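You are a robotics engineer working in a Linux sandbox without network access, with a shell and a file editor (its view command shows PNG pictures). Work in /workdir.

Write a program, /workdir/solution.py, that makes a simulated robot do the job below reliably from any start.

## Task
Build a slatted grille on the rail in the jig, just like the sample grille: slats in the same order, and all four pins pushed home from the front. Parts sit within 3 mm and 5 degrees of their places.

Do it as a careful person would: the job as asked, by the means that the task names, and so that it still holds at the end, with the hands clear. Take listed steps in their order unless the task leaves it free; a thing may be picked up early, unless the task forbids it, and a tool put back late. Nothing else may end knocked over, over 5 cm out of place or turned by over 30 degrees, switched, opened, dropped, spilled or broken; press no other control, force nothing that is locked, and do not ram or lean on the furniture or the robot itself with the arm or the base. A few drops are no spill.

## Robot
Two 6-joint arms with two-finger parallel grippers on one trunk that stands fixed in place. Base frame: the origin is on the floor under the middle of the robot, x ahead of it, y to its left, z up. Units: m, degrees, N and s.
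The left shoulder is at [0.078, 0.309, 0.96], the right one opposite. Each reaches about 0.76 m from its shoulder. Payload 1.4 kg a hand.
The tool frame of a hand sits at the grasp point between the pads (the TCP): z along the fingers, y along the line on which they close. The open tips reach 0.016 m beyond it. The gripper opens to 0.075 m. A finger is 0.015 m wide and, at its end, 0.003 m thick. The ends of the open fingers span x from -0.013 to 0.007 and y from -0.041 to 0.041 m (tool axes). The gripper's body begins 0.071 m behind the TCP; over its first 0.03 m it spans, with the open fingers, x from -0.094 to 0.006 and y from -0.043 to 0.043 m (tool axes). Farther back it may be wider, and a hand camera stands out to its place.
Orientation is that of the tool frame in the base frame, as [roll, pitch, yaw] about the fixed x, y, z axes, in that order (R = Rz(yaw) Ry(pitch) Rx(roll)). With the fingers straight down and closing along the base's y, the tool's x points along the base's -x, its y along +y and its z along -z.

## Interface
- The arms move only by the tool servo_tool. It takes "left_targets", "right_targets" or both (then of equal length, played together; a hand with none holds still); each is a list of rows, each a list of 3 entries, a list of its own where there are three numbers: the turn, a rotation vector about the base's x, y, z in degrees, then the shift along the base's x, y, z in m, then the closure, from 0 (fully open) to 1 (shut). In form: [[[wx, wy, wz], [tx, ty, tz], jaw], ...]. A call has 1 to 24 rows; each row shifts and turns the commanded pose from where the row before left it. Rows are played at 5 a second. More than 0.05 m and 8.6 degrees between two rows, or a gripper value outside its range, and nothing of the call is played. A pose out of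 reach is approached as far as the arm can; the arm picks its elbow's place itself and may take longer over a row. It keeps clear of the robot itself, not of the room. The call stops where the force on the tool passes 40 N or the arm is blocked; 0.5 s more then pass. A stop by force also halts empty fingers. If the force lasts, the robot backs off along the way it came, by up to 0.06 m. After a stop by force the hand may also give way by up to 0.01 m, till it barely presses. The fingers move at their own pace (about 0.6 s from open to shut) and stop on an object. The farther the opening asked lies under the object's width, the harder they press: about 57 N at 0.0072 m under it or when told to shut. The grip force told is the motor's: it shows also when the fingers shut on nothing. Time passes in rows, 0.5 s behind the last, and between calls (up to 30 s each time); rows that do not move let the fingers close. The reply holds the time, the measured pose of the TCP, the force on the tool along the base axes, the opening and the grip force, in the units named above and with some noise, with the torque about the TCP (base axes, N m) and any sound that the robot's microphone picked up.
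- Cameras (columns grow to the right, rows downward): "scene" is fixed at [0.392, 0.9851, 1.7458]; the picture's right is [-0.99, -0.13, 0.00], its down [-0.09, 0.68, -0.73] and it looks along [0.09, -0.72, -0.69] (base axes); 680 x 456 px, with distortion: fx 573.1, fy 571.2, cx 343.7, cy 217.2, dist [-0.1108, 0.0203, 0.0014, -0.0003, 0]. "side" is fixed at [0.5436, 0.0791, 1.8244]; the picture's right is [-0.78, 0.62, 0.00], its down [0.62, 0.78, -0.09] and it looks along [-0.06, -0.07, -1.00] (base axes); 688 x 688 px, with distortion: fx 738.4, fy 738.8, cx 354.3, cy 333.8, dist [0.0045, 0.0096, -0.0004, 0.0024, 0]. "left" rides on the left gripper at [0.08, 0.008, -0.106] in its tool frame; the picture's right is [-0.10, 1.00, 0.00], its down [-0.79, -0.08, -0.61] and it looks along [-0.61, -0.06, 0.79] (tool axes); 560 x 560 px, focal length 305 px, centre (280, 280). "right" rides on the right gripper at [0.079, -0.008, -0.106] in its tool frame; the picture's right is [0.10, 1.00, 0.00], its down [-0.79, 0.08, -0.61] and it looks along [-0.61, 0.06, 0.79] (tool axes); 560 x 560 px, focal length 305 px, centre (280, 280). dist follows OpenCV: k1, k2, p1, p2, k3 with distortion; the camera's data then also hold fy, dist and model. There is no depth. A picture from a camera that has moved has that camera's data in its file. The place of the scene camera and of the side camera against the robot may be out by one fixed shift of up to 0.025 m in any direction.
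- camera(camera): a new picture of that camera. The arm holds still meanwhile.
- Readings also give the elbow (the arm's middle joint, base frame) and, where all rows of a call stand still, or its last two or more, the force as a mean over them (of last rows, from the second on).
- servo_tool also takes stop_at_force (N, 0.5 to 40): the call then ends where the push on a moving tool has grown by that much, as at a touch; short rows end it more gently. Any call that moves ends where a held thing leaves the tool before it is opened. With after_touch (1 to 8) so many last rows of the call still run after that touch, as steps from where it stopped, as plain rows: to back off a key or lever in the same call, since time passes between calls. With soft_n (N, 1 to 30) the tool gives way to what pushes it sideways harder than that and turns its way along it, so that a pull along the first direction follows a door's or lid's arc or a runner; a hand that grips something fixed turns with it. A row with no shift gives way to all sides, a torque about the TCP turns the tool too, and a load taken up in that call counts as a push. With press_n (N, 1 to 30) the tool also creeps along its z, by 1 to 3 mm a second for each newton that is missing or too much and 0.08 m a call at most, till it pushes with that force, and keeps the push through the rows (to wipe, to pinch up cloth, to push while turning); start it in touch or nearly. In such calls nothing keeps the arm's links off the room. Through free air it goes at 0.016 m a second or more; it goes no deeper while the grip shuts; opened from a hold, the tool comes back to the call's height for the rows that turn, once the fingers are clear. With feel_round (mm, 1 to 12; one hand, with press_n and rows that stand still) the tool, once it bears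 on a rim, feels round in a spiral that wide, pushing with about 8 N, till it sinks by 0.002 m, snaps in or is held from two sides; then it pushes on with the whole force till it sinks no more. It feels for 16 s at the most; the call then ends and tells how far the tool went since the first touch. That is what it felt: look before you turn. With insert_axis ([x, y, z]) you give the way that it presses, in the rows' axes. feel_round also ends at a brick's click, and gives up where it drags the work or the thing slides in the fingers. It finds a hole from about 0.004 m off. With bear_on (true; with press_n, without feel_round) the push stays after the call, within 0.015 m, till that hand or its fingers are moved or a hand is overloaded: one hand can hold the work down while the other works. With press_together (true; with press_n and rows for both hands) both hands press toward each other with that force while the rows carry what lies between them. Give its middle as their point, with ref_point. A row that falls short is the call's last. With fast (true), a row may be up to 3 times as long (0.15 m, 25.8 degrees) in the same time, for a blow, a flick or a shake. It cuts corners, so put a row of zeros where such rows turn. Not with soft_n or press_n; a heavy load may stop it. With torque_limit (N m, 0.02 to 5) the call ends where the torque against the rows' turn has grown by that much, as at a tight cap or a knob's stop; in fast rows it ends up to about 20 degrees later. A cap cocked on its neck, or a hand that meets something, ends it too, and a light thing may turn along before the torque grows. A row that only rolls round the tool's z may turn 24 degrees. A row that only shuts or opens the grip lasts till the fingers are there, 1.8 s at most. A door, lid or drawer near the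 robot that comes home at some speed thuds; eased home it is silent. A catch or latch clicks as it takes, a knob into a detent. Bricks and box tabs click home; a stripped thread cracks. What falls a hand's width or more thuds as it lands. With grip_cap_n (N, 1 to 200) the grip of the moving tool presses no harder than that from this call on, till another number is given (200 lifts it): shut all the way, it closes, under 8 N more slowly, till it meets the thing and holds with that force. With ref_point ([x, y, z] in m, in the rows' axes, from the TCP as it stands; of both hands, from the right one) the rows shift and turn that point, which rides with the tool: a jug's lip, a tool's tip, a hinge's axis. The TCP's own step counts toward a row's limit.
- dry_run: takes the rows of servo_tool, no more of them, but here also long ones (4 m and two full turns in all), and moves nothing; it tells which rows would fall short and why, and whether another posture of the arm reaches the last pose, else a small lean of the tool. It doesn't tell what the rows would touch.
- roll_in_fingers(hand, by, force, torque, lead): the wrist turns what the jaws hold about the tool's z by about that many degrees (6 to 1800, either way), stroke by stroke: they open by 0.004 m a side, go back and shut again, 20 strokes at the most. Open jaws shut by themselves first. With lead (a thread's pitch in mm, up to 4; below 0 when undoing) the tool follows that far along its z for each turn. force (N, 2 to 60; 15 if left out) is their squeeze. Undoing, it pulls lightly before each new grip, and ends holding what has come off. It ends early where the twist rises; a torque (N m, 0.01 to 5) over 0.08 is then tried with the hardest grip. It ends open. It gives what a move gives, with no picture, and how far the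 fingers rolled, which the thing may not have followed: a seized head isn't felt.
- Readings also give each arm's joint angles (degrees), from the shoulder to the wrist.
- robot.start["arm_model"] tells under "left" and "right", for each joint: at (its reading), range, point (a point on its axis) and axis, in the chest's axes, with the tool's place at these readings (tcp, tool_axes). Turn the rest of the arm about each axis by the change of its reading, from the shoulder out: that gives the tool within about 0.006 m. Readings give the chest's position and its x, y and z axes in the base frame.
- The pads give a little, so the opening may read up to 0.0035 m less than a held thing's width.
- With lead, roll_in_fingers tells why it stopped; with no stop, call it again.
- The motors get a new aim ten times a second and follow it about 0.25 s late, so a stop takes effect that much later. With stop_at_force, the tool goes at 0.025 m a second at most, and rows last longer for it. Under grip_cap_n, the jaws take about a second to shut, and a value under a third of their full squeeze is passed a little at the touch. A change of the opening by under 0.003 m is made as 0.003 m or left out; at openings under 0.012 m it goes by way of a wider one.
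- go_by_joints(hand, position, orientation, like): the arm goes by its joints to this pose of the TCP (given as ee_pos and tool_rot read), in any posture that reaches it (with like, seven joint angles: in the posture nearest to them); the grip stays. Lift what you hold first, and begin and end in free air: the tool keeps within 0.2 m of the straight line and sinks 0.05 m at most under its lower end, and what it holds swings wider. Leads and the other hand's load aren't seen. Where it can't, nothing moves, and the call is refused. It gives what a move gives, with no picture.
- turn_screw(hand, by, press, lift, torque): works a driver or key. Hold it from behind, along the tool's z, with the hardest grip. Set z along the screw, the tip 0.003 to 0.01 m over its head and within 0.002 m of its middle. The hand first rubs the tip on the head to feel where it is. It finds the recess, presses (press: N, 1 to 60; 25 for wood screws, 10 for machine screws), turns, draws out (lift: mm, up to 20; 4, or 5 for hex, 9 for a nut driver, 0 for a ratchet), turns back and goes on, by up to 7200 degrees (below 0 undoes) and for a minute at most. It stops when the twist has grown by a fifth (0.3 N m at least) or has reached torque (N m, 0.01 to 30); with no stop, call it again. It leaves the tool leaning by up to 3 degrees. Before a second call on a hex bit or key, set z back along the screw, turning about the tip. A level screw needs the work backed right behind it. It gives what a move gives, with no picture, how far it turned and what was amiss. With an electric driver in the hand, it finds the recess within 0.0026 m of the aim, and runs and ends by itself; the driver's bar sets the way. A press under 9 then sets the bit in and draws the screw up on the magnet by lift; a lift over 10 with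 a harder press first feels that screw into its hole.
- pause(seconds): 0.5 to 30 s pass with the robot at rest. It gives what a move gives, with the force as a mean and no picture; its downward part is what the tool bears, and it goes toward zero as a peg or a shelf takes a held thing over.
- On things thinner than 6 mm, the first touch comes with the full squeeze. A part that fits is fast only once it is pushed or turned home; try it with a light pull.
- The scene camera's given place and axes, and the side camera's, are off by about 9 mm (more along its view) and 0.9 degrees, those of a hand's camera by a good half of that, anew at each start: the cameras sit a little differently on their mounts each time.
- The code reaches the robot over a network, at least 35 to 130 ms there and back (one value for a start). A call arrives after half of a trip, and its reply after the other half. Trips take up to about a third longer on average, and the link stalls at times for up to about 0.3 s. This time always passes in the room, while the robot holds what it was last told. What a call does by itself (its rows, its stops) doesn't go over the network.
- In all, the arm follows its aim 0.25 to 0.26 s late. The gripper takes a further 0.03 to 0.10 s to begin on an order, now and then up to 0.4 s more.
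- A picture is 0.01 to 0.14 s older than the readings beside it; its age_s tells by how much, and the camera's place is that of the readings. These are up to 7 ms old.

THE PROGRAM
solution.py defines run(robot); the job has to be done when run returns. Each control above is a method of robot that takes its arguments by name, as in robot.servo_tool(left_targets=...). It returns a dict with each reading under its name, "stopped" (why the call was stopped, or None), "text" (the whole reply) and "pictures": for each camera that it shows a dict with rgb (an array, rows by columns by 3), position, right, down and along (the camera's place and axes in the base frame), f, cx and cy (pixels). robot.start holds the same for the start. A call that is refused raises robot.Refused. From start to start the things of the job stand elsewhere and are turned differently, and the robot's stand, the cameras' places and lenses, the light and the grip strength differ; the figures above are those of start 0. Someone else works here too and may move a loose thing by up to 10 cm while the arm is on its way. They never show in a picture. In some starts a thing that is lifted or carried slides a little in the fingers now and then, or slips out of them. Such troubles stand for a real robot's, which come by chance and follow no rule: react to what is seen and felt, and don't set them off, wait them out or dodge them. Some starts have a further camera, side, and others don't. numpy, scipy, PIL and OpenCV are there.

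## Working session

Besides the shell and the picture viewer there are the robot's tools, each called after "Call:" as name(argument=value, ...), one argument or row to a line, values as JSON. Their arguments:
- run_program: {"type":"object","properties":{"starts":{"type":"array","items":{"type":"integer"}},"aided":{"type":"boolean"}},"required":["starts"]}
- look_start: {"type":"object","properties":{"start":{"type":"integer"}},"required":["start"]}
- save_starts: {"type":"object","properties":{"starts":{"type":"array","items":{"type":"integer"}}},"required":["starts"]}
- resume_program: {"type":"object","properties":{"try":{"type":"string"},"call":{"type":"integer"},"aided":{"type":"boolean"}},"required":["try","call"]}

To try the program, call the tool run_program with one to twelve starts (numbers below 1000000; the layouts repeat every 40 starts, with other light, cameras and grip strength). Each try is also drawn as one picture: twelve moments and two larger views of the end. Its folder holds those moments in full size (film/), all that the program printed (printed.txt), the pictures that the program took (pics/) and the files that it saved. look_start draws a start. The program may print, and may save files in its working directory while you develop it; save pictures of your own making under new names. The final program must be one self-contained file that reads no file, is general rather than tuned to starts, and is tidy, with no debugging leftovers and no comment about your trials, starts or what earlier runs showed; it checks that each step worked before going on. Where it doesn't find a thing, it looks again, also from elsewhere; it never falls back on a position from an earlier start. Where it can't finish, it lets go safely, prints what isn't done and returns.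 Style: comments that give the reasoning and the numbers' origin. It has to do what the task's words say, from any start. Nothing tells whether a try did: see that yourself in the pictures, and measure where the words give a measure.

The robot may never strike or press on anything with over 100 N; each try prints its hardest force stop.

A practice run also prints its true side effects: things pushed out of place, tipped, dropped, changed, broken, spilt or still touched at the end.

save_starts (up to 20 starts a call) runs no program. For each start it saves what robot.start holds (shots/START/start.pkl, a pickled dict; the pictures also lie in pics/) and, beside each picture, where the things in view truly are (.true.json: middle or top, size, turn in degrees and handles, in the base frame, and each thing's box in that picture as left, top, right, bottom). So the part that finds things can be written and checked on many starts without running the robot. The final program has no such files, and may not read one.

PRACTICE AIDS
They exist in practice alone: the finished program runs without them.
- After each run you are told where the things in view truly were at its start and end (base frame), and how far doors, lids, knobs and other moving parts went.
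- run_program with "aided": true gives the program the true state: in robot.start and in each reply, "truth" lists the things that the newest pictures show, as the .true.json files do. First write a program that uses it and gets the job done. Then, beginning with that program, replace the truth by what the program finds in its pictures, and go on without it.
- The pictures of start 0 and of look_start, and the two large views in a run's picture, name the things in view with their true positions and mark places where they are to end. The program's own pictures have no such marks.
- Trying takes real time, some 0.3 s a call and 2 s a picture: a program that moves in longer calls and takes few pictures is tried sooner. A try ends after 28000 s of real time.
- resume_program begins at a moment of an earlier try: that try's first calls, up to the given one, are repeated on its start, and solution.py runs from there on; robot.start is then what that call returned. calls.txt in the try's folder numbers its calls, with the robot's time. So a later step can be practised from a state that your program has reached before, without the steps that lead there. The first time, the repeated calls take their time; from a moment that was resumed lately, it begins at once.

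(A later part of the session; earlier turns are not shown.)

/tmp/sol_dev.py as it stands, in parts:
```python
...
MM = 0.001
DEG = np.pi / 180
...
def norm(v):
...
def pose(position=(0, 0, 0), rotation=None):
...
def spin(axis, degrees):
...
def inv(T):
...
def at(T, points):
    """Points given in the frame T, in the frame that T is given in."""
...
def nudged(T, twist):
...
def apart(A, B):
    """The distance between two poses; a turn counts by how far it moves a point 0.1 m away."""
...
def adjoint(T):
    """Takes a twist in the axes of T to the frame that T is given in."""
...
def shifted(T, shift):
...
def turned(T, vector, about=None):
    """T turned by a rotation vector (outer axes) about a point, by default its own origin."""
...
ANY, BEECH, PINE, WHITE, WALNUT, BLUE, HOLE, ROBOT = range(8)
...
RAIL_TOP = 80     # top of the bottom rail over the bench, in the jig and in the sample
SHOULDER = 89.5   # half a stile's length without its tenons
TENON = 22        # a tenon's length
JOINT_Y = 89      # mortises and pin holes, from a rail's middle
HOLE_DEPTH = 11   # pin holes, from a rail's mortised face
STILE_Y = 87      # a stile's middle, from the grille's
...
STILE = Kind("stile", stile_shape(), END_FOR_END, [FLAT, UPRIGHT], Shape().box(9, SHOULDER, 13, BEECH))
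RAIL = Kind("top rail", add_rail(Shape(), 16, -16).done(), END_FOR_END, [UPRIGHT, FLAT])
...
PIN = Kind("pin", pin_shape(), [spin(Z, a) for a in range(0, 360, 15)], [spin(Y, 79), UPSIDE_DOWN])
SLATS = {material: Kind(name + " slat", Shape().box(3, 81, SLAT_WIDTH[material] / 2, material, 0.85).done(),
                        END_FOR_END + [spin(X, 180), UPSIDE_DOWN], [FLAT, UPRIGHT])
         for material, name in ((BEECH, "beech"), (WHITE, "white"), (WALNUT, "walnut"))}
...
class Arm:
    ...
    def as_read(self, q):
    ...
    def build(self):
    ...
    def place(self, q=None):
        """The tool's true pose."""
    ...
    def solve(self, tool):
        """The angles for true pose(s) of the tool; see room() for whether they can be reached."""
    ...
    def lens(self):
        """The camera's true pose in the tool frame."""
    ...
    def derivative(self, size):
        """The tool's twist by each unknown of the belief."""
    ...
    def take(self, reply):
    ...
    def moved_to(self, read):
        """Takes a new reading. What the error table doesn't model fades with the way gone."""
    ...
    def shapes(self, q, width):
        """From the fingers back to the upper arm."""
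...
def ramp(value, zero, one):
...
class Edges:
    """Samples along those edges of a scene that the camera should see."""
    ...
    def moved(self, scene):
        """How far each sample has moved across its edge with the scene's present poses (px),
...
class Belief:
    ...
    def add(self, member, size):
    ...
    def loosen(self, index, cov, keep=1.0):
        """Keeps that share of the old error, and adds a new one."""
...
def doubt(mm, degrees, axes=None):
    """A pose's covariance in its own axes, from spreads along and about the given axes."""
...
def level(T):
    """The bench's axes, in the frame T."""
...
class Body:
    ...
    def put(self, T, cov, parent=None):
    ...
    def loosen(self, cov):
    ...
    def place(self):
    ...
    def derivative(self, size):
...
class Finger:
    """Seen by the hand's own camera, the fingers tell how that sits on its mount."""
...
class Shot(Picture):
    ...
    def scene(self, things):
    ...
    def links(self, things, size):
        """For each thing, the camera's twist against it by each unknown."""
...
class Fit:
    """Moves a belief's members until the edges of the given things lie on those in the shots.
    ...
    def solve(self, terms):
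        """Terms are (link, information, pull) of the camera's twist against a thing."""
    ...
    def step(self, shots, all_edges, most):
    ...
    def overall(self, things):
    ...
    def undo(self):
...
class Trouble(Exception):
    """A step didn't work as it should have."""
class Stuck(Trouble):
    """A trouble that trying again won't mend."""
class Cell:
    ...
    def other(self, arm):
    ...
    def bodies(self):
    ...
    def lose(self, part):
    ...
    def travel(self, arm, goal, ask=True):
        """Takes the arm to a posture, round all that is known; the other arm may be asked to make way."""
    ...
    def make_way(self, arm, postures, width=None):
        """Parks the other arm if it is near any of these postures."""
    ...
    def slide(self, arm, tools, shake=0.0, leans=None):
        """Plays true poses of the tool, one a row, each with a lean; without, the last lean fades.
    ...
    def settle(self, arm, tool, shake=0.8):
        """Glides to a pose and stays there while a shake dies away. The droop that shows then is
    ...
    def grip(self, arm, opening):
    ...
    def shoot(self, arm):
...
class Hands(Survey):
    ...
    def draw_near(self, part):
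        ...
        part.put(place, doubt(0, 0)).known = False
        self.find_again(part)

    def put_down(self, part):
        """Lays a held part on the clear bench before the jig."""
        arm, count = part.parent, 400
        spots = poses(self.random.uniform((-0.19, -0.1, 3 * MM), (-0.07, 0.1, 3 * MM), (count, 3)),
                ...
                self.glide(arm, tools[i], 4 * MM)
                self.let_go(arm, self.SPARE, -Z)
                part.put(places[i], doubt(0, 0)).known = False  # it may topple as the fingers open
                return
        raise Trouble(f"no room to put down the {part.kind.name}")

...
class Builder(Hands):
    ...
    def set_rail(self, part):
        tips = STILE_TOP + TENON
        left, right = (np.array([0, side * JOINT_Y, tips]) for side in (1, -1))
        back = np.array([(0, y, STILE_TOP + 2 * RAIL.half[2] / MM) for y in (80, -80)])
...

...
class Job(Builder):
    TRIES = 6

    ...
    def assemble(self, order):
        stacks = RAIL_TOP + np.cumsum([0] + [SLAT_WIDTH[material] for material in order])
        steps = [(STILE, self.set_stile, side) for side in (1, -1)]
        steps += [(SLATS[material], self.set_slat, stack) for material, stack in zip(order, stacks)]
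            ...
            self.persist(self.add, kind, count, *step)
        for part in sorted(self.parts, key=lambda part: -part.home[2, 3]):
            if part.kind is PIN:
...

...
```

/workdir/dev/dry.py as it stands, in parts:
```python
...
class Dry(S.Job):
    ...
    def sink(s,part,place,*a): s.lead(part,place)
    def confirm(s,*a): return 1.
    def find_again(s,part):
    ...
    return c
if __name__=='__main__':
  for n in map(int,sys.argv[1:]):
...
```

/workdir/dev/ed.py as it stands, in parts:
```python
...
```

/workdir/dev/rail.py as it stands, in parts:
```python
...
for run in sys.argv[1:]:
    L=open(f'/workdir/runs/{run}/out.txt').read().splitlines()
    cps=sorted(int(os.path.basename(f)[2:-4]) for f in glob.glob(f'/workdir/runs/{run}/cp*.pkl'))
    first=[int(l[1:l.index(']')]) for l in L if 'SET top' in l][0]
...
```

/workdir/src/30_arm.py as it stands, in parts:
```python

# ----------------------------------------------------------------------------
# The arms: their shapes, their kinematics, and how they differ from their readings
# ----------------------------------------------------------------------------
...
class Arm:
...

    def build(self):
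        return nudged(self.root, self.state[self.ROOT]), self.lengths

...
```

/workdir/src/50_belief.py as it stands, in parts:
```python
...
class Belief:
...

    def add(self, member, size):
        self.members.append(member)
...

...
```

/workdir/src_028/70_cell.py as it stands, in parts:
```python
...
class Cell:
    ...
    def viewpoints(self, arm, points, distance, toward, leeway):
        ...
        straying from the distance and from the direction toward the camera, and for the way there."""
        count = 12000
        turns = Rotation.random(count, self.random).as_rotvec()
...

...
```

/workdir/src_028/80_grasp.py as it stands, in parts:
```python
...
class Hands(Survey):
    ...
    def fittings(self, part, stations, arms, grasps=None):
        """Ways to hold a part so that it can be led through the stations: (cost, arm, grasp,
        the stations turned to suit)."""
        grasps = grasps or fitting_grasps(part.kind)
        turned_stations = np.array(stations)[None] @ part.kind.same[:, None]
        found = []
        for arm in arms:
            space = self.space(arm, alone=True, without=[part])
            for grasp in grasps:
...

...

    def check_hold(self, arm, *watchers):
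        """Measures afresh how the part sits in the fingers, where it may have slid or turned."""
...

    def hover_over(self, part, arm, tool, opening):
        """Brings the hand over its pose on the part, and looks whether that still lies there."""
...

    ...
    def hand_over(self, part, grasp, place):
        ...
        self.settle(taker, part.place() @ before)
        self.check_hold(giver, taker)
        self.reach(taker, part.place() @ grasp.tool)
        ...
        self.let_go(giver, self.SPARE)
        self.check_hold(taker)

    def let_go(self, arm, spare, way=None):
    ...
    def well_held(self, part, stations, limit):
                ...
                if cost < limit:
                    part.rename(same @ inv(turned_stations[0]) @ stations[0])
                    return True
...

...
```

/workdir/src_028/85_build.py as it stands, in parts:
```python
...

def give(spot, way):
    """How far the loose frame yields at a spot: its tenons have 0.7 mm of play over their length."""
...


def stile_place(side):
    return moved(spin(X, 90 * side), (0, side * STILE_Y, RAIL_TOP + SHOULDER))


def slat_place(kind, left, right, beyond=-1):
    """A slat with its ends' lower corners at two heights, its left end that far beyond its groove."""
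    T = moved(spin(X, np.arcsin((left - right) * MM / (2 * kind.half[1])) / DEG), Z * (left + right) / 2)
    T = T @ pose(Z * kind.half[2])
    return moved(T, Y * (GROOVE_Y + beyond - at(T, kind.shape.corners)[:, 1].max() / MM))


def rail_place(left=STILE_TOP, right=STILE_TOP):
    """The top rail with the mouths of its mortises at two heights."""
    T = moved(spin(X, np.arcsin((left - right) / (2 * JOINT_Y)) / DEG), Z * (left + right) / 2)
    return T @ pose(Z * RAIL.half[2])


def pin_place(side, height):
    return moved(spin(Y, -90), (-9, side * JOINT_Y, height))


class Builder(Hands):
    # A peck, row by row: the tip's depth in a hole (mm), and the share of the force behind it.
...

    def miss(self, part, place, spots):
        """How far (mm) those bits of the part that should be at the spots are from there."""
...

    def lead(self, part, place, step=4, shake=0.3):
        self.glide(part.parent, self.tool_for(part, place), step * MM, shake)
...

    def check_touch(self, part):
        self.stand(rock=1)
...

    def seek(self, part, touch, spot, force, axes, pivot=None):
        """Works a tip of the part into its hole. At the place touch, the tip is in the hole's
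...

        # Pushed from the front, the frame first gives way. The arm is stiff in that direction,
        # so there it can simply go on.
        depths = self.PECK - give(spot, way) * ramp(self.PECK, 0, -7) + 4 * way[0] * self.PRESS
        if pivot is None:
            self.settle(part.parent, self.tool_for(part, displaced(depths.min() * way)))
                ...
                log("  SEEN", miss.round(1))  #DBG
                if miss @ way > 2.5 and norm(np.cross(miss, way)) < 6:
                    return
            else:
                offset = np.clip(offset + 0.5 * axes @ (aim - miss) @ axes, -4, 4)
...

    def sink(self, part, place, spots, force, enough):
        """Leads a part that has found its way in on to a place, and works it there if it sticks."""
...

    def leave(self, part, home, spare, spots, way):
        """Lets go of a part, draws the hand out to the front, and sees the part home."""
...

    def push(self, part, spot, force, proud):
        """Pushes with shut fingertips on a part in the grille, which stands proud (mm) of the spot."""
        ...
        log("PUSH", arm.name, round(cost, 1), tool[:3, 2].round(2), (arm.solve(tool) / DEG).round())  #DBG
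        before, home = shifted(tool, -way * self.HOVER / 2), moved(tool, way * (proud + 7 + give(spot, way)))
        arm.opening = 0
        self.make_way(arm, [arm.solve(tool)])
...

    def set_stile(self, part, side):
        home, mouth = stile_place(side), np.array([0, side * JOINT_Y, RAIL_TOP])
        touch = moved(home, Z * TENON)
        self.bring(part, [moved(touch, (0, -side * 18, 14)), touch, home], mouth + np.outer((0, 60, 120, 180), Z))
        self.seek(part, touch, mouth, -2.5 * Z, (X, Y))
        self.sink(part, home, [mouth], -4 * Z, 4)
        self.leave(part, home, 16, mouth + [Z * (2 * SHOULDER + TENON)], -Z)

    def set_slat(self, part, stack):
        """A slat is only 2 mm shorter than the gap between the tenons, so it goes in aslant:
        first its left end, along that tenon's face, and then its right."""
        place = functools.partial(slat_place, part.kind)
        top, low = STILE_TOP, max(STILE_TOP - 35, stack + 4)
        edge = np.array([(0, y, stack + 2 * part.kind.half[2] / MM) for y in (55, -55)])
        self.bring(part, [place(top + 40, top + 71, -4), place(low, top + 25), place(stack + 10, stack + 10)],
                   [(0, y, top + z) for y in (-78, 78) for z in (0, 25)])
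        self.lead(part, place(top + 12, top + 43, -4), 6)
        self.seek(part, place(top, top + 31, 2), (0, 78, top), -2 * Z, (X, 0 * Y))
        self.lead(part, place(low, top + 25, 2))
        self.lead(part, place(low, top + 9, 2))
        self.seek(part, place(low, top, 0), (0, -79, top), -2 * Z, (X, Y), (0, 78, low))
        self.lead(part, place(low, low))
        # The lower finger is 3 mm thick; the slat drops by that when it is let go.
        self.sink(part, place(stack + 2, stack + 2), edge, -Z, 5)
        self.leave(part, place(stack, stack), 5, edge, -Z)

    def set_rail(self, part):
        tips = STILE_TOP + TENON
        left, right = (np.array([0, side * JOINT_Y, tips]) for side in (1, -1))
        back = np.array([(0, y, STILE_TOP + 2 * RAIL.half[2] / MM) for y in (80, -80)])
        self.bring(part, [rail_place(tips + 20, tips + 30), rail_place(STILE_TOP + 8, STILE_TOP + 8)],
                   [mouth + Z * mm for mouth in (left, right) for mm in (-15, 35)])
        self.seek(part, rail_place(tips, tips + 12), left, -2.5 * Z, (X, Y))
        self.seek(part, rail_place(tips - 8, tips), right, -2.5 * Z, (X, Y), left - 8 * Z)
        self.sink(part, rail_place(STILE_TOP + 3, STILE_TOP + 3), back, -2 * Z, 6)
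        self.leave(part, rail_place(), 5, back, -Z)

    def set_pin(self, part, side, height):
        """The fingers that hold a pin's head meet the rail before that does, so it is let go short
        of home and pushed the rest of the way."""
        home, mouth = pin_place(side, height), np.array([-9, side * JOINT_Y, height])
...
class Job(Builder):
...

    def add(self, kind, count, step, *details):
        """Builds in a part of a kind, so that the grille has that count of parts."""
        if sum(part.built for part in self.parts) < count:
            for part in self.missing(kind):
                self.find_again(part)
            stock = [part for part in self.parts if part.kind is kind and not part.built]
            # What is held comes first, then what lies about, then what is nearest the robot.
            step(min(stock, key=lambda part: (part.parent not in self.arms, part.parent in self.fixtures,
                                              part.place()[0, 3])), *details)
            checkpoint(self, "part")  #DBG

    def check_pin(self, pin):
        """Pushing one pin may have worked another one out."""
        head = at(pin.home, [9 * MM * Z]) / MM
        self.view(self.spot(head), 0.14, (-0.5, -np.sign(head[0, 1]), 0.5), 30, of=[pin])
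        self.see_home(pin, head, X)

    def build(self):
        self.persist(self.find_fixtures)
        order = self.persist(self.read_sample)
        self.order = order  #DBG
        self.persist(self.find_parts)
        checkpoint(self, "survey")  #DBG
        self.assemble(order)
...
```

```bash
cd /workdir && cat > dev/info.py <<'EOF'
"how well do watcher views fix the ends of a held slat? (linear model, no pictures)"
from dry import *
import itertools
class Blind(S.Shot):
    def __init__(s,c,arm):
        s.f=305.; s.centre=np.array([279.5,279.5]); s.size=np.array([560,560]); s.arm=arm; s.frozen=None
        o=c.other(arm); back=inv(s.place())
        s.scenery=[(sh,back@T) for sh,T in arm.shapes(arm.q,arm.width)[2:3]+o.shapes(o.q,o.width)]
def info(c,arm):
    sh=Blind(c,arm); things=[Finger(arm,1),Finger(arm,-1)]+c.bodies(); sc=sh.scene(things); n=len(c.belief.cov)
    e=Edges(sh,sc,range(len(things))); sl=e.moved(sc)[1]; _,l,k=np.unique(e.line,return_inverse=True,return_counts=True)
    w=np.where(e.crease,.15,.7)/(1+k[l]*(1+e.rounding**2)/4)/.64
    return sum(L.T@((sl[e.owner==i].T*w[e.owner==i])@sl[e.owner==i])@L for i,L in enumerate(sh.links(things,n)))
def ends(c,part,cov,I):
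    P=np.linalg.solve(np.eye(len(cov))+cov@I,cov); n=len(cov); out=[]
    T=inv(c.jig.place())@part.place()
    D=adjoint(T)@part.derivative(n)-c.jig.derivative(n)
    for y in (1,-1):
        p=at(T,Y*y*np.sign(T[1,1])*.081); J=(adjoint(pose(-p))@D)[:3]; out.append(np.sqrt(np.diag(J@P@J.T))/MM)
    return np.array(out)
def go(c,arm,q): arm.moved_to(arm.as_read(q)); arm.command=arm.as_read(q)
if __name__=='__main__':
  for run,n in (('028_start80',441),('028_start97',None)):
    n=n or sorted(int(os.path.basename(f)[2:-4]) for f in glob.glob(f'/workdir/runs/{run}/cp*.pkl'))[8]
    for side in (0,1):
      for name,(l,r) in dict(leftlow=(40,71),leftlow12=(14,45),rightlow=(71,40),rightlow12=(45,14),level=(40,40)).items():
        c=at_cp(run,n); c.stand(); arm=c.arms[side]; o=c.other(arm); go(c,o,o.parked); o.width=.006
        part=[p for p in c.parts if p.kind is SLATS[WHITE] and not p.built][0]; top=STILE_TOP
        st=[slat_place(part.kind,top+l,top+r),slat_place(part.kind,*[top-35,top+25][::1 if l<=r else -1]),slat_place(part.kind,190,190)]
        k,_,g,st=c.fittings(part,st,[arm])[0]; Q=arm.solve(c.jig.place()@st@g.tool); go(c,arm,Q[0]); arm.width=.012
        arm.held=part.put(c.jig.place()@st[0],doubt((2.5,.3,2.5),(1,2.5,1),g.tool),arm)
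        I0=info(c,arm); res=[]
        for tw,lee in (((-.4,o.side,.7),30),((-.2,o.side*.6,1),30),((-.2,o.side*.3,1),40)):
            go(c,o,o.parked); c.travel=lambda a,q:go(c,a,q)
            try: c.view(c.spot([(0,y,top+z) for y in (-78,78) for z in (0,25)]),.16,tw,lee,[o],[part]+c.parts[:2],Q)
            except Trouble: res.append('none'); continue
            res.append(f"{(at(inv(c.jig.place()),(o.place()@o.lens())[:3,3])/MM-(0,0,top)).round()} x{ends(c,part,c.belief.cov,I0+info(c,o))[:,0].round(1)}")
        print(run[-2:],arm.name[0],name,round(k,1),'own',ends(c,part,c.belief.cov,I0)[:,0].round(1),*res,flush=True)
EOF
./py dev/info.py
```

```text
80 l leftlow 0.5 own [3.3 0.8] [ -31. -203.  -24.] x[0.5 0.4] [ -16. -293.  129.] x[1.  0.4] [ -76. -248.    8.] x[0.7 0.4]
80 l leftlow12 0.5 own [3.3 0.8] [ -31. -203.  -24.] x[0.5 0.3] [ -51. -269.  140.] x[1.  0.4] [ -49. -187.  112.] x[0.7 0.4]
80 l rightlow 0.6 own [1.6 3.2] [ -18. -182.   23.] x[0.7 0.5] [ -16. -293.  129.] x[0.6 0.4] [-106. -193.   70.] x[0.7 0.9]
80 l rightlow12 0.6 own [1.6 3.2] [ -15. -193.   -5.] x[0.6 0.6] [  31. -204.   74.] x[0.5 0.4] [ -52. -170.    5.] x[0.7 0.9]
80 l level 0.5 own [3.3 0.8] [ -31. -203.  -24.] x[0.6 0.3] [ -16. -293.  129.] x[0.8 0.4] [ -96. -196.  244.] x[0.7 0.4]
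80 r leftlow 0.7 own [3.5 0.8] [-56. 177.  38.] x[0.5 0.5] [-57. 182.  87.] x[0.5 0.5] [ 13. 244. 130.] x[0.4 0.5]
80 r leftlow12 0.7 own [3.5 0.8] [-120.  215.  -13.] x[0.7 0.6] [-25. 243.  73.] x[0.4 0.5] [  6. 231. -12.] x[0.5 0.7]
80 r rightlow 0.6 own [0.8 3.5] [-92. 214.  45.] x[0.5 0.7] [-57. 182.  87.] x[0.4 0.6] [-81. 251.  17.] x[0.4 0.7]
80 r rightlow12 0.6 own [0.8 3.5] [-120.  215.  -13.] x[0.5 0.7] [ 16. 275. 113.] x[0.4 0.8] [-96. 192. 185.] x[0.4 0.6]
80 r level 0.7 own [3.4 0.8] [-56. 177.  38.] x[0.5 0.5] [ 16. 275. 113.] x[0.4 0.5] [-18. 245.  60.] x[0.4 0.6]
97 l leftlow 1.1 own [3.8 4.2] [ -62. -201.   58.] x[0.6 0.5] [ -85. -245.   34.] x[0.6 0.5] [   9. -203.   -4.] x[0.5 0.3]
97 l leftlow12 1.1 own [3.8 4.2] [  25. -126.  128.] x[0.4 0.4] [ -68. -174.  228.] x[0.7 0.5] [ -95. -197.  244.] x[0.7 0.5]
97 l rightlow 2.3 own [2.9 0.8] [ -62. -201.   58.] x[1.8 0.4] [ -78. -211.   34.] x[0.7 0.5] [ -76. -248.    8.] x[0.8 0.5]
97 l rightlow12 2.3 own [2.9 0.8] [  25. -126.  128.] x[0.8 0.4] [ -2. -72. 182.] x[0.6 0.5] [ -66. -121.  200.] x[0.5 0.5]
97 l level 1.1 own [3.8 4.2] [  25. -126.  128.] x[0.9 0.4] [ -68. -174.  228.] x[0.7 0.5] [ -95. -197.  244.] x[0.7 0.5]
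97 r leftlow 1.5 own [3.1 1. ] [-93. 213.  45.] x[0.8 0.7] [-95. 212.  71.] x[0.7 0.9] [-66. 234.  85.] x[0.5 0.6]
97 r leftlow12 1.5 own [3. 1.] [-52. 286.  83.] x[0.5 0.6] [-88.  65. 240.] x[0.6 0.5] [-112.   85.  233.] x[0.6 0.5]
97 r rightlow 1.1 own [1.  3.3] [-93. 213.  45.] x[0.5 0.7] [-57. 182.  87.] x[0.5 0.6] [ 20. 132. 148.] x[0.3 0.5]
97 r rightlow12 1.1 own [1.  3.3] [-117.  145.  246.] x[0.5 0.7] [-120.  185.  217.] x[0.5 0.7] [ 20. 132. 148.] x[0.3 0.5]
97 r level 1.5 own [3. 1.] [-80. 282. 125.] x[0.5 0.7] [-132.   33.  288.] x[0.7 0.6] [-112.   85.  233.] x[0.7 0.5]
```

```bash
cd /workdir && cat > /tmp/e.py <<'EOF'
from ed import *
# --- holds
cut('80',"    def check_hold(","    def hover_over(",'''    def check_hold(self, arm, *shots):
        """Measures afresh how the part sits in the fingers, where it may have slid or turned.
        The shots are the other hand's; the hand's own camera sees little of a turn between the pads."""
        part = arm.held
        pads = inv(part.state) @ pose(Z * 6 * MM)
        part.loosen(doubt((1.5, 0.2, 1.5), (0.5, 1, 0.5), pads))
        slack = doubt((6, 0.5, 6), (1, 8, 1), pads)
        if self.confirm([*map(self.learn, shots), self.look(arm)], part, slack) < 0.45:
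            eye = self.view(at(part.place(), part.kind.rough.corners), 0.2, (-0.3, -arm.side, 0.7), 50, of=[part])
            if self.confirm([self.look(eye), self.look(arm)], part, 6 * slack) < 0.35:
                raise Trouble(f"the {part.kind.name} can't be made out in the fingers")

''')
sub('80',"self.check_hold(giver, taker)","self.check_hold(giver, self.shoot(taker))")
sub('80',"        self.check_hold(taker)\n","        self.check_hold(taker, self.shoot(giver))\n")
# --- stations by hand
sub('80','''        """Ways to hold a part so that it can be led through the stations: (cost, arm, grasp,
        the stations turned to suit)."""
        grasps = grasps or fitting_grasps(part.kind)
        turned_stations = np.array(stations)[None] @ part.kind.same[:, None]
        found = []
        for arm in arms:
''','''        """Ways to hold a part so that an arm can lead it through its stations: (cost, arm, grasp,
        the stations turned to suit)."""
        grasps = grasps or fitting_grasps(part.kind)
        found = []
        for arm in arms:
            turned_stations = np.array(stations[arm])[None] @ part.kind.same[:, None]
''')
sub('80',"inv(turned_stations[0]) @ stations[0])","inv(turned_stations[0]) @ stations[part.parent][0])")
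sub('70',"count = 12000","count = 30000")
cut('85',"def give(","def pin_place(",'''def stile_place(side):
    return moved(spin(X, 90 * side), (0, side * STILE_Y, RAIL_TOP + SHOULDER))


def slat_place(kind, side, first, second, beyond=-1):
    """A slat with its ends' lower corners at two heights. The first end is on the given side, and
    that far beyond its groove's bottom."""
    T = moved(spin(X, np.arcsin((first - second) * MM / (2 * kind.half[1])) / DEG), Z * (first + second) / 2)
    T = T @ pose(Z * kind.half[2])
    return spin(Z, 90 - 90 * side) @ moved(T, Y * (GROOVE_Y + beyond - at(T, kind.shape.corners)[:, 1].max() / MM))


def rail_place(side, first, second):
    """The top rail with the mouths of its mortises at two heights, the first on the given side."""
    T = moved(spin(X, side * np.arcsin((first - second) / (2 * JOINT_Y)) / DEG), Z * (first + second) / 2)
    return T @ pose(Z * RAIL.half[2])


''')
cut('85',"    def miss(","    def lead(",'''    def miss(self, part, place, spots, host=None):
        """How far (mm) those bits of the part that should be at the spots are from there.
        The spots are on the jig, or else they move with a part that is built in."""
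        base = host.place() @ inv(host.home) if host else self.jig.place()
        return at(inv(base) @ part.place() @ inv(place), np.multiply(spots, MM)) / MM - spots

    def stand(self, lean=0.0, sway=0.0):
        """What is built stands straight till it is touched. Then it may lean back on its loose
        joints, and sway about that (both in degrees): to and fro, with a twist, and sideways."""
        built, ways = [part for part in self.parts if part.built], []
        for part in built:
            part.put(self.jig.place() @ turned(part.home, Y * lean * DEG, Z * RAIL_TOP * MM), doubt(0.7, 0.3), self.jig)
            side, height = part.home[1, 3] / (JOINT_Y * MM), max(0, part.home[2, 3] - RAIL_TOP * MM)
            twists = [np.r_[height * X, Y], np.r_[side * height * X, side * Y - height / (JOINT_Y * MM) * Z],
                      np.r_[height * Y, -abs(side) * X] / 2]
            ways.append(adjoint(level(part.home)) @ np.transpose(twists) * sway * DEG)
        if built:
            self.belief.loosen(np.ravel([part.index for part in built]), np.vstack(ways) @ np.vstack(ways).T)

    def bring(self, part, stations, watched):
        """Fetches the part and carries it to the first of its hand's stations. The other hand's
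        camera goes to watch some spots from its side, and both cameras measure where the part is."""
        for _ in range(3):
            self.fetch(part, stations)
            arm, other, hold = part.parent, self.other(part.parent), part.state
            postures = arm.solve(self.tool_for(part, stations[arm]))
            self.make_way(arm, postures)
            self.travel(arm, postures[0])
            self.view(self.spot(watched), 0.16, (-0.3, other.side, 0.8), 20, [other], [part], postures)
            self.check_hold(arm, self.shoot(other))
            if apart(hold, part.state) < 8 * MM:
                return
        raise Trouble(f"the {part.kind.name} keeps sliding in the fingers")

''')
cut('85',"    def check_touch(","    def seek(",'''    def check_touch(self, part, leans=(0,)):
        """Measures a held part and the frame that it touches, which may have any of the leans."""
        def agreement(lean):
            self.stand(lean, 0.5)
            fit = Fit(self.belief, [shot], self.bodies())
            fit.undo()
            log("   lean", lean, round(fit.overall(self.bodies()), 2))  #DBG
            return fit.overall(self.bodies())

        shot = self.shoot(self.other(part.parent))
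        shot.frozen, shot.scenery = None, shot.robot
        self.stand(max(leans, key=agreement) if len(leans) > 1 else leans[0], 0.6)
        self.check_hold(part.parent, shot)

''')
sub('85','''        # Pushed from the front, the frame first gives way. The arm is stiff in that direction,
        # so there it can simply go on.
        depths = self.PECK - give(spot, way) * ramp(self.PECK, 0, -7) + 4 * way[0] * self.PRESS
''','''        depths = self.PECK + 4 * way[0] * self.PRESS  # straight ahead, the arm is too stiff to sink by the force
''')
sub('85','''                if miss @ way > 2.5 and norm(np.cross(miss, way)) < 6:
                    return
''','''                if pivot is not None and abs(self.miss(part, touch, pivot)[0]) > 7:
                    break
                if miss @ way > 2.5 and norm(np.cross(miss, way)) < 6:
                    return
''')
sub('85',"    def sink(",'''    def thread(self, pin, touch, mouth):
        """Works a pin into the top rail, from the place where it touches the hole's mouth. The loose
        frame leans back at a fifth of a newton, so no push tells the rim from the hole. The pin tips
        the frame back and rubs about; where it meets the hole, the frame falls forward onto it."""
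        rail, rows, depth = next(part for part in self.parts if part.kind is RAIL), np.arange(46), 0
        for attempt in range(8):
            if depth < 2.5:
                self.settle(pin.parent, self.tool_for(pin, moved(touch, -6 * X)))
                self.check_touch(pin)
                log("  AIM", self.miss(pin, touch, mouth).round(1), self.miss(pin, touch, mouth, rail).round(1))  #DBG
                aim, depth = moved(touch, self.miss(rail, rail.home, mouth)), -4
                self.settle(pin.parent, self.tool_for(pin, moved(aim, depth * X)))
            ahead = np.interp(rows, (0, 8, 30, 40), np.maximum(depth, (-4, 5, 9, 13)))
            radius, angle = np.interp(rows, (8, 28, 36, 45), (0, 2.5, 2.5, 0)), 0.6 * rows + 2.4 * attempt
            path = np.c_[ahead, radius * np.cos(angle), radius * np.sin(angle)]
            self.slide(pin.parent, self.tool_for(pin, [moved(aim, mm) for mm in path]), 0.55)
            self.check_touch(pin, np.arange(0, 4.1, 0.8))
            miss = self.miss(pin, touch, mouth, rail)
            log("  RUB", attempt, self.miss(pin, touch, mouth).round(1), miss.round(1), pins(self))  #DBG
            depth = miss[0] if norm(miss[1:]) < 4 else 0
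            if depth > 8:
                return self.lead(pin, moved(aim, depth * X), 2, 0)
        raise Trouble("the pin didn't go in")

    def sink(''')
cut('85',"    def leave(","    def push(",'''    def leave(self, part, spare):
        """Lets go of a part, draws the hand out to the front, and sees the part home."""
        arm = part.parent
        self.let_go(arm, spare * MM, X)
        self.grip(arm, 0)
        if arm.width > self.EMPTY:
            arm.held = part
            raise Trouble(f"the {part.kind.name} came out with the hand")
        self.see_home(part, always=part.kind is PIN)

    def proud(self, part):
        """Measures how far (mm) the backs of a part in the grille still have to go."""
        spots, way = backs(part)
        slack = doubt(0.7 + 1.8 * np.abs(way), 3 if part.kind is PIN else 1, level(part.home))
        for toward in (None, (-1, 0.8, 0.5), (-1, -0.8, 0.5))[not part.known:]:
            eyes = [self.view(self.spot(spots), 0.16, toward, 25, of=[part])] if toward else self.arms
            self.stand()
            part.put(self.jig.place() @ moved(part.home, -way), slack, self.jig)
            agreement = self.confirm([self.look(eye) for eye in eyes], part, 6 * slack)
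            miss = self.miss(part, part.home, spots)
            log("  PROUD", part.kind.name, round(agreement, 2), miss.round(1).tolist())  #DBG
            if agreement > 0.5 and np.abs(np.cross(miss, way)).max() < 4:
                return -miss @ way
        self.lose(part)

    def see_home(self, part, always=False):
        """Pushes a part until it is seen to be home: lightly for the last millimetres, since the
        joints are loose, and harder only while it is beyond the 3 mm that the task allows."""
        spots, way = backs(part)
        for force, enough in ((3, -np.inf if always else 1.8), (5, 2), (10, 2.8), (20, 3), (None, 3)):
            proud = self.proud(part)
            part.built = True
            if proud.max() < enough:
                log("SET", part.kind.name)  #DBG
                return
            if force:
                self.push(part, spots[proud.argmax()], force * way, max(0, proud.max()))
        raise Stuck(f"the {part.kind.name} won't go home")

''')
sub('85',"class Builder(Hands):",'''def backs(part):
    """The spots at which a part is pushed home, and the way of that push."""
    middle = part.home[:3, 3] / MM
    if part.kind is PIN:
        return middle - [9 * X], X
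    top = at(part.home, part.shape.corners)[:, 2].max() / MM
    sides = {STILE: [np.sign(middle[1]) * JOINT_Y], RAIL: [80, -80]}.get(part.kind, [55, -55])
    return np.array([(0, y, top) for y in sides]), -Z


class Builder(Hands):''')
sub('85','''        before, home = shifted(tool, -way * self.HOVER / 2), moved(tool, way * (proud + 7 + give(spot, way)))
''','''        give = max(0, spot[2] - RAIL_TOP) * 0.7 / TENON * way[0]  # the tenons have 0.7 mm of play
        before, home = shifted(tool, -way * self.HOVER / 2), moved(tool, way * (proud + 7 + give))
''')
cut('85',"    def set_stile(","# ----------------------------------------------------------------------------\n# The job",'''    def set_stile(self, part, side):
        part.home, mouth = stile_place(side), np.array([0, side * JOINT_Y, RAIL_TOP])
        touch = moved(part.home, Z * TENON)
        self.bring(part, dict.fromkeys(self.arms, [moved(touch, (0, -side * 18, 14)), touch, part.home]),
                   mouth + np.outer((0, 60, 120, 180), Z))
        self.seek(part, touch, mouth, -2.5 * Z, (X, Y))
        self.sink(part, part.home, [mouth], -4 * Z, 4)
        self.leave(part, 16)

    def set_slat(self, part, stack):
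        """A slat is only 2 mm shorter than the gap between the tenons, so it goes in aslant: first
        the end on the watching camera's side, along that tenon's face, and then the other."""
        part.home, top, low = slat_place(part.kind, 1, stack, stack), STILE_TOP, max(STILE_TOP - 35, stack + 4)
        heights = (top + 32, top + 70, -4), (low, top + 25), (stack + 10, stack + 10)
        self.bring(part, {arm: [slat_place(part.kind, -arm.side, *ends) for ends in heights] for arm in self.arms},
                   [(0, y, top + z) for y in (-78, 78) for z in (0, 25)])
        side = -part.parent.side
        place, first, second = functools.partial(slat_place, part.kind, side), side * 78 * Y, -side * 79 * Y
        self.lead(part, place(top + 12, top + 43, -4), 6)
        self.seek(part, place(top, top + 31, 2), first + top * Z, -2 * Z, (X, 0 * Y))
        self.lead(part, place(low, top + 25, 2))
        self.lead(part, place(low, top + 9, 2))
        self.seek(part, place(low, top, 0), second + top * Z, -2 * Z, (X, Y), first + low * Z)
        self.lead(part, place(low, low))
        # The lower finger is 3 mm thick; the slat drops by that when it is let go.
        self.sink(part, place(stack + 2, stack + 2), backs(part)[0], -Z, 5)
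        self.leave(part, 5)

    def set_rail(self, part):
        """Like a slat, the rail goes on one end after the other."""
        part.home, tips = rail_place(1, STILE_TOP, STILE_TOP), STILE_TOP + TENON
        heights = (tips + 20, tips + 30), (STILE_TOP + 8, STILE_TOP + 8)
        self.bring(part, {arm: [rail_place(-arm.side, *ends) for ends in heights] for arm in self.arms},
                   [(0, y, tips + z) for y in (-JOINT_Y, JOINT_Y) for z in (-15, 35)])
        side = -part.parent.side
        first, second = (np.array([0, end * JOINT_Y, tips]) for end in (side, -side))
        self.seek(part, rail_place(side, tips, tips + 12), first, -2.5 * Z, (X, Y))
        self.seek(part, rail_place(side, tips - 8, tips), second, -2.5 * Z, (X, Y), first - 8 * Z)
        self.sink(part, moved(part.home, 3 * Z), backs(part)[0], -2 * Z, 6)
        self.leave(part, 5)

    def set_pin(self, part, side, height):
        """The fingers that hold a pin's head meet the rail before that does, so it is let go short
        of home and pushed the rest of the way."""
        part.home, mouth = pin_place(side, height), np.array([-9, side * JOINT_Y, height])
        outside, touch, inside, short = (moved(part.home, -mm * X) for mm in (40, 17, 6, 3))
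        self.bring(part, dict.fromkeys(self.arms, [outside, inside]), mouth - np.outer((0, 25, 45), X))
        if height > RAIL_TOP:
            self.thread(part, touch, mouth)
        else:
            self.seek(part, touch, mouth, 1.5 * X, (Y, Z))
            self.sink(part, short, [mouth], 2 * X, 5)
            self.lead(part, short, 2, 0)
        self.leave(part, 8)


''')
cut('85',"    def add(","    def build(",'''    def add(self, kind, count, step, *details):
        """Builds in a part of a kind, so that the grille has that count of parts."""
        self.stand()
        if self.missing(kind):
            self.find_again(self.missing(kind)[0])
        for part in self.parts:
            # What got lost on its way and isn't on the bench may have fallen into place.
            if part is self.begun and (part.built or not part.known):
                return self.see_home(part)
        stock = [part for part in self.bodies() if part.kind is kind and not part.built]
        if not stock:
            raise Trouble(f"a {kind.name} is nowhere to be seen")
        # What is held comes first, then what lies about, then what is nearest the robot.
        self.begun = min(stock, key=lambda part: (part.parent not in self.arms, part.parent in self.fixtures,
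                                                  part.place()[0, 3]))
        step(self.begun, *details)

    def check_pin(self, pin):
        """Pushing one pin may have worked another one out."""
        self.view(self.spot(backs(pin)[0]), 0.14, (-0.5, -np.sign(pin.home[1, 3]), 0.5), 30, of=[pin])
        self.see_home(pin)

''')
EOF
./py /tmp/e.py
```

```text
(no output)
```

```bash
cd /workdir && cat > /tmp/e.py <<'EOF'
from ed import *
cut('85',"    def add(","    def check_pin(",'''    def add(self, kind, home, step):
        """Builds in a part of a kind. One that is lost and isn't on the bench may have fallen into place."""
        self.stand()
        if self.missing(kind):
            self.find_again(self.missing(kind)[0])
        stock = [part for part in self.parts if part.kind is kind and (part.home is home or not part.built)]
        # Of the others, what is held comes first, then what lies about, then what is nearest the robot.
        part = min(stock, key=lambda part: (not part.built, part.known, part.parent not in self.arms,
                                            part.parent in self.fixtures, part.place()[0, 3]))
        part.home = home
        (step if part.known and not part.built else self.see_home)(part)
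        checkpoint(self, "part")  #DBG

''')
cut('85',"        steps = [(STILE","        for part in sorted(",'''        steps = [(STILE, stile_place(side), self.set_stile) for side in (1, -1)]
        steps += [(SLATS[material], slat_place(SLATS[material], 1, stack, stack), self.set_slat)
                  for material, stack in zip(order, stacks)]
        steps += [(RAIL, rail_place(1, STILE_TOP, STILE_TOP), self.set_rail)]
        # The upper pins go first, since they rock the frame.
        steps += [(PIN, pin_place(side, height), self.set_pin)
                  for height in (STILE_TOP + HOLE_DEPTH, RAIL_TOP - HOLE_DEPTH) for side in (1, -1)]
        steps = steps[sum(part.built for part in self.parts):]  #DBG
        for step in steps:
            self.persist(self.add, *step)
''')
sub('85','''    def set_stile(self, part, side):
        part.home, mouth = stile_place(side), np.array([0, side * JOINT_Y, RAIL_TOP])
        touch = moved(part.home, Z * TENON)
''','''    def set_stile(self, part):
        side = np.sign(part.home[1, 3])
        touch, mouth = moved(part.home, Z * TENON), np.array([0, side * JOINT_Y, RAIL_TOP])
''')
sub('85',"def set_slat(self, part, stack):","def set_slat(self, part):")
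sub('85','''        part.home, top, low = slat_place(part.kind, 1, stack, stack), STILE_TOP, max(STILE_TOP - 35, stack + 4)
''','''        stack = (part.home[2, 3] - part.kind.half[2]) / MM
        top, low = STILE_TOP, max(STILE_TOP - 35, stack + 4)
''')
sub('85','''        part.home, tips = rail_place(1, STILE_TOP, STILE_TOP), STILE_TOP + TENON
''','''        tips = STILE_TOP + TENON
''')
sub('85',"def set_pin(self, part, side, height):","def set_pin(self, part):")
sub('85','''        part.home, mouth = pin_place(side, height), np.array([-9, side * JOINT_Y, height])
''','''        mouth = part.home[:3, 3] / MM
''')
sub('85',"if height > RAIL_TOP:","if mouth[2] > RAIL_TOP:")
sub('85','''        arm = part.parent
        self.let_go(arm, spare * MM, X)
''','''        arm, part.built = part.parent, True
        self.let_go(arm, spare * MM, X)
''')
sub('85',"            arm.held = part\n","            arm.held, part.built = part, False\n")
sub('85','''        spots, way = backs(part)
        for force''','''        (spots, way), part.built = backs(part), True
        for force''')
sub('85',"            part.built = True\n            if proud","            if proud")
sub('80','''        self.find_again(part)

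''','''        self.find_again(part)
        if not part.known:
            self.lose(part)

''')
sub('80','''                self.let_go(arm, self.SPARE, -Z)
                part.put(places[i], doubt(0, 0)).known = False  # it may topple as the fingers open
                return
''','''                part.put(places[i], doubt(0, 0)).known = False  # it may topple as the fingers open
                return self.let_go(arm, self.SPARE, -Z)
''')
sub('85',"TRIES = 6","TRIES = 8")
sub('dev/dry.py',"    def confirm(s,*a)","""    def thread(s,part,touch,*a): s.lead(part,moved(touch,13*X))
    def shoot(s,arm): return arm
    def learn(s,arm): return s.look(arm)
    def confirm(s,*a)""")
EOF
./py /tmp/e.py; cat > dev/lean.py <<'EOF'
"replays the first upper pin of a run and measures the frame's lean"
from lib import *
from S import *
import re
for run in sys.argv[1:]:
    L=open(f'/workdir/runs/{run}/out.txt').read().splitlines(); N=lambda l:int(l[1:l.index(']')])
    first=[N(l) for l in L if 'SET top' in l][0]; L=[l for l in L if l[0]=='[' and N(l)>=first]
    pk=[l for l in L if 'PICK' in l][0]; tw=np.array(re.findall(r'-?\d+\.\d*',pk[pk.index('[',5):]),float)[:6]*np.r_[[MM]*3,[DEG]*3]
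    sink=[N(l) for l in L if 'SINK' in l][0]; seen=[N(l) for l in L if 'SEEN' in l and N(l)<sink]; v=[N(l) for l in L if 'view' in l][0]
    c=at_cp(run,first); R=Replay(run); c.robot=R; c.take=lambda r:[a.take(r) for a in c.arms]; c.stand(); arm,o=c.arms
    pin=c.parts[-1]; rail=c.parts[2]; home=pin_place(1,270); touch=moved(home,-17*X); mouth=home[:3,3]/MM
    G=R.shots(c,first,sink); shoot=c.shoot
    for sh in G:
        n=S.CALLS[0]
        if n<v: c.learn(sh); continue
        Q=[sh]
        def nxt(a):
            if Q: return Q.pop()
            c.shoot=shoot; s=next(G); c.shoot=nxt; return s
        c.shoot=nxt
        if not arm.held:
            arm.held=pin.put(arm.place()@inv(nudged(np.eye(4),tw)),doubt(2,2),arm); c.check_hold(arm,c.shoot(o))
        else:
            c.check_touch(pin,np.arange(0,4.1,.8)); print(run,n,'jig',c.miss(pin,touch,mouth).round(1),'rail',c.miss(pin,touch,mouth,rail).round(1))
        c.shoot=shoot
    os.system("grep -E 'lean|SURP|confirm' out.txt | sed 's/.*lean//' | cut -c1-50| tr '\n' ' '; echo; tail -2 out.txt | cut -c1-250")
EOF
./py dev/lean.py 028_start62 028_start97 028_start45 028_start68
```

```text
 0.0 0.53  0.8 0.75  1.6 0.97  2.4000000000000004 0.97  3.2 0.97  4.0 0.97 [715]   confirm pin 0.75 0.91 [ 2.  -0.2  1.4 -0.3 
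[715]  pic r cam [ 0.  0.  0. -0. -0.  0.] F:1.00 F:1.00 ji:0.90 sagr:0.98 pibl:0.97 st:0.93 st:0.92 tora:0.99 besl:1.00 besl:1.00 besl:1.00 besl:1.00 besl:1.00 whsl:1.00 whsl:1.00 whsl:1.00 whsl:1.00 wasl:1.00 wasl:1.00 pi:0.89
[715]  pic l cam [-0.  -0.1 -0.1 -0.  -0.   0. ] F:0.97 F:0.95 ji:0.93 ra:1.00 pibl:0.94 st:0.96 tora:1.00 besl:0.88 besl:1.00 besl:0.95 whsl:1.00 whsl:1.00 whsl:0.86 wasl:0.95 pi:0.99 pi:0.96 pi:0.96
 0.0 0.65  0.8 0.65  1.6 0.95  2.4000000000000004 0.95  3.2 0.95  4.0 0.95 
[719]  pic r cam [-0.   0.1 -0.1  0.  -0.   0.1] F:0.96 F:0.96 sagr:0.94 pibl:0.95 st:0.91 tora:0.94 besl:1.00 besl:0.89 whsl:1.00 wasl:1.00 pi:0.99 pi:0.96
[720]  pic l cam [-0.5 -0.2 -0.3  0.1 -0.  -0.1] F:0.97 F:0.97 ji:0.65 sagr:0.87 ra:1.00 pibl:0.84 st:0.91 tora:1.00 besl:0.99 besl:0.99 besl:0.89 besl:1.00 whsl:0.92 whsl:0.99 whsl:1.00 wasl:0.95 pi:0.97 pi:0.75
[734]   confirm pin 0.73 0.89 [ 4.  -0.   3.  -0.3  0.0 0.94  0.8 0.92  1.6 0.87  2.4000000000000004 0.9  3.2 0.93  4.0 0.93 
[739]  pic r cam [ 0.7 -1.2 -0.   0.1  0.1  0.1] F:0.96 F:1.00 st:0.95 tora:0.91 besl:0.93 besl:0.95 whsl:0.92 whsl:1.00 wasl:0.98 pi:0.93
[740]  pic l cam [ 0.2 -0.9 -0.6  0.2  0.   0. ] F:0.96 F:0.97 ji:0.89 sagr:0.96 ra:0.84 st:0.99 st:1.00 tora:0.96 besl:1.00 besl:1.00 besl:0.99 besl:1.00 besl:1.00 whsl:1.00 whsl:0.99 whsl:1.00 whsl:1.00 wasl:1.00 wasl:1.00 pi:0.91
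 0.0 0.55  0.8 0.95  1.6 0.98  2.4000000000000004 0.98  3.2 0.98  4.0 0.98  0.0 0.97  0.8 0.97  1.6 0.75  2.4000000000000004 0.62  3.2 0.49  4.0 0.68 
[693]  pic r cam [-0.9 -0.8 -0.3  0.  -0.1 -0. ] F:1.00 F:0.98 ji:0.98 sagr:0.95 ra:0.99 st:0.96 tora:0.97 besl:1.00 besl:1.00 besl:0.99 besl:1.00 besl:0.96 whsl:1.00 whsl:1.00 whsl:1.00 wasl:0.98 wasl:1.00 pi:0.89
[694]  pic l cam [-0.7 -0.7  0.   0.1  0.  -0.1] F:0.96 F:1.00 ji:0.93 ra:1.00 pibl:0.91 st:0.99 tora:0.86 besl:0.99 besl:0.98 besl:0.99 whsl:1.00 whsl:0.99 whsl:0.54 wasl:1.00 pi:0.83 pi:0.30 pi:0.86
028_start62 714 jig [13.6 -2.7 -0.3] rail [-0.3 -2.7 -1.5]
028_start97 719 jig [13.  -5.3  1. ] rail [ 0.1 -5.9  0.2]
028_start45 739 jig [ 9.7 -3.2  3.3] rail [ 0.3 -2.   2.8]
028_start68 689 jig [11.4 -6.8  0.3] rail [-1.4 -7.7 -0.5]
028_start68 693 jig [13.3 -2.2 -0.5] rail [13.8 -2.8 -0.6]
```

```bash
cd /workdir && for r in 028_start97 028_start45 028_start68 027_start42; do echo $r; ./lg $r 120 | awk '/SET top/{f=1} f' | grep -E "PECK|SEEN|SET pin|confirm pin" | sed 's/ \+/ /g; s/\[0\. 0\. 0\.\] //g' | cut -c1-62 | tr '\n' ' ' | sed 's/SET pin/\n/g' | head -4; done; python3 dev/mont.py dev/a.png 3 0.45 runs/028_start68/o0{680,681,689,690,693,694}.jpg || ls runs/028_start68/o06[789]*
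```

```text
028_start97
[717] PECK 0 [7.1 0.7 1.1] [720] SEEN [ 7. -2.3 1. ] [727] confirm pin 0.41 0.51 [-0.5 -0.9 6.9 6.9 -9.1 13.1] [730] confirm pin 0.17 0.28 [ 0.7 1.1 -6.2 8.4 9.5 18.5] [732] confirm pin 0.38 0.39 [-1.9 -0.1 2.1 3.1 -0.4 -1.8] [864] confirm pin 0.15 0.13 [-1. 7. -4.5 0.3 0.1 -0.7] [884] PECK 0 [9.9 2.1 1.5] [887] SEEN [ 9.9 -0.1 -0. ] [904] 
 [920] PECK 0 [8. 2.6 2.7] [923] confirm pin 0.72 0.72 [ 0.6 0.2 14.6 -1.8 -0.8 -0.2] [923] SEEN [ 6.6 -1.8 -0.6] [939] 
 [954] PECK 0 [ 1.8 -0.3 -1.4] [955] PECK 1 [ 0. -0.4 0.4] [0. 0.2 0.7] [6.6 1. 0.8] [958] confirm pin 0.53 0.82 [ 2. -0.3 -2.1 0.6 -8.2 1. ] [958] SEEN [ 6.2 -1.2 1.1] [975] 
 [992] PECK 0 [8.1 1.7 1.7] [995] confirm pin 0.72 0.84 [ 0.3 0.1 0.2 1. -1.7 -0. ] [995] SEEN [ 9.1 -1.1 -0.3] [1002] confirm pin 0.65 0.9 [ 0.1 0.5 6.7 4.3 -2.4 7.4] [1011] 
028_start45
[737] PECK 0 [6.9 1.5 2.2] [740] SEEN [ 5.8 -1. 3.5] [747] confirm pin 0.62 0.67 [-0.9 0.1 -0.5 3.4 4. 1. ] [757] 
 [777] confirm pin 0.68 0.93 [ 0.3 3.8 2.7 5. -1.2 -0.5] [783] PECK 0 [7.5 3.9 1.2] [786] SEEN [ 7.8 -0.2 2. ] [803] 
 [844] PECK 0 [ 1.6 0.1 -1.1] [845] PECK 1 [ 0. -0.4 0.4] [ 0. -0. 0.5] [ 1.7 -0.6 -1.4] [846] PECK 2 [ 0. 0.1 -0.8] [0. 0.1 1.5] [7.3 1.7 1.1] [849] SEEN [ 4.8 -0.5 -0.2] [868] 
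 [881] confirm pin 0.65 0.9 [ 1.2 3.7 2.4 4.6 -1.4 -0.1] [889] PECK 0 [ 7.7 2. -0.5] [892] SEEN [ 7.8 -1.2 -0.4] [899] confirm pin 0.69 0.9 [ -0.2 0.1 7.5 7.7 3. -19.6] [911] 
028_start68
[687] PECK 0 [ 5.9 -1.6 1.2] [690] SEEN [ 5.2 -6.4 0.4] [691] PECK 1 [ 0. -0.4 0.4] [ 7.5 -2.3 0.9] [694] SEEN [ 7.6 -2.1 -0.4] [711] 
 [737] PECK 0 [7.4 2.5 1.3] [740] SEEN [7.4 0.9 2.2] [747] confirm pin 0.47 0.84 [-0.3 0.3 8.2 4.9 4.9 8.9] [758] 
 [772] PECK 0 [7.9 0.8 1.6] [775] SEEN [ 7.9 -0.3 0.1] [791] 
 [793] confirm pin 0.39 0.37 [-9.5 -2.8 -0.5 0.1 0. 6.2] [799] confirm pin 0.23 0.23 [-2.6 1.6 -0. -0. -0. -0. ] [818] confirm pin 0.26 0.2 [-2.5 1.2 -0. -0. -0. -0. ] 027_start42
[868] PECK 0 [6.2 6.7 2.9] [871] SEEN [2.2 2.9 0.4] [872] PECK 1 [ 0. -0.4 0.4] [5.7 5.4 1.8] [875] SEEN [3.3 1.2 0.6] [893] 
 [902] confirm pin 0.74 0.93 [ 0.2 0. -1.2 -11. -0.4 -0. ] [907] confirm pin 0.57 0.59 [-0.2 -0.6 -0.2 2.6 -1.1 -0.1] [910] PECK 0 [10.3 9.3 4.4] [913] SEEN [6.6 4.3 4.7] [914] PECK 1 [ 0. -0.4 0.4] [11.4 8.7 3.6] [917] SEEN [5.9 3.2 2.4] [935] 
 [951] PECK 0 [1.7 0.2 2.5] [952] PECK 1 [ 0. -0.4 0.4] [ 0. -0.1 -1.3] [1.8 0.4 0.8] [953] PECK 2 [ 0. 0.1 -0.8] [ 0. -0.5 -1.4] [6. 1.5 1.8] [956] SEEN [ 3.1 -0.5 -0.4] [973] 
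 [991] PECK 0 [3.9 1.8 2.6] [992] PECK 1 [ 0. -0.4 0.4] [ 0. -0.9 -1.3] [3.6 1.1 2.4] [993] PECK 2 [ 0. 0.1 -0.8] [ 0. -1.7 -2.3] [ 3.5 1.7 -1.4] [994] PECK 3 [0. 0.6 0.8] [ 0. -2.5 -2. ] [3.7 1.1 1.1] [997] SEEN [-0.6 -2.5 -0.2] [998] PECK 4 [ 0. -1.2 -0.2] [ 0. -2.5 -2. ] [ 4.4 -0. -0.5] [999] PECK 5 [ 0. 1.1 -0.7] [ 0. -3. -1.9] [4.2 0.1 2. ] [1000] PECK 6 [ 0. -0.4 1.4] [ 0. -2.5 -3.2] [ 4.3 -1.1 2. ] [1001] PECK 7 [ 0. -0.7 -1.4] [ 0. -2.1 -3.6] [ 4.3 -0.7 -0.8] [1004] SEEN [-0.2 -0.4 -0.3] [1005] PECK 8 [0. 1.6 0.6] [ 0. -2.1 -3.6] [7.9 2.5 0.6] [1008] confirm pin 0.68 0.71 [-0.2 -0.1 0.5 0. -0.1 -0. ] [1008] SEEN [1.5 1.1 0.2] [1009] PECK 9 [ 0. -1.7 0.7] [ 0. -2.1 -3.6] [ 1.5 -2.1 -2.1] [1010] PECK 10 [ 0. 0.8 -1.7] [ 0. -1.9 -2.2] [ 1.2 1. -3.7] [1011] PECK 11 [0. 0.6 1.9] [ 0. -2. -1.2] [ 1.6 -1.1 2.2] [1014] SEEN [-3.4 -4.9 1.6] [1015] PECK 12 [ 0. -2. -1.2] [6.7 0.8 0.4] [1018] SEEN [ 1.5 -0.3 0.8] [1019] PECK 13 [ 0. 0.6 -0.1] [ 0. -2. -1.2] [ 1.1 0.7 -1. ] [1020] PECK 14 [ 0. -0.5 0.7] [ 0. -2. -0.7] [ 0.9 -2.1 0.4] [1021] PECK 15 [ 0. -0.1 -1. ] [ 0. -1.2 -0.6] [ 0.9 -0.9 -0.6 [1024] SEEN [-3.9 -1.9 -1.1] [1025] PECK 16 [0. 0.9 0.8] [ 0. -1.2 -0.6] [6.2 2. 1.5] [1028] SEEN [ 3. -0.1 0.5] [1046] 
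runs/028_start68/o0672.jpg
runs/028_start68/o0673.jpg
runs/028_start68/o0675.jpg
runs/028_start68/o0679.jpg
runs/028_start68/o0682.jpg
runs/028_start68/o0683.jpg
runs/028_start68/o0689.jpg
runs/028_start68/o0690.jpg
runs/028_start68/o0693.jpg
runs/028_start68/o0694.jpg[ WARN:0@0.007] global loadsave.cpp:275 findDecoder imread_('runs/028_start68/o0680.jpg'): can't open/read file: check file path/integrity
Traceback (most recent call last):
  File "/workdir/dev/mont.py", line 11, in <module>
    im=cv2.resize(im,None,fx=sc,fy=sc,interpolation=cv2.INTER_CUBIC if sc>1 else cv2.INTER_AREA)
cv2.error: OpenCV(4.12.0) /io/opencv/modules/imgproc/src/resize.cpp:4208: error: (-215:Assertion failed) !ssize.empty() in function 'resize'
```

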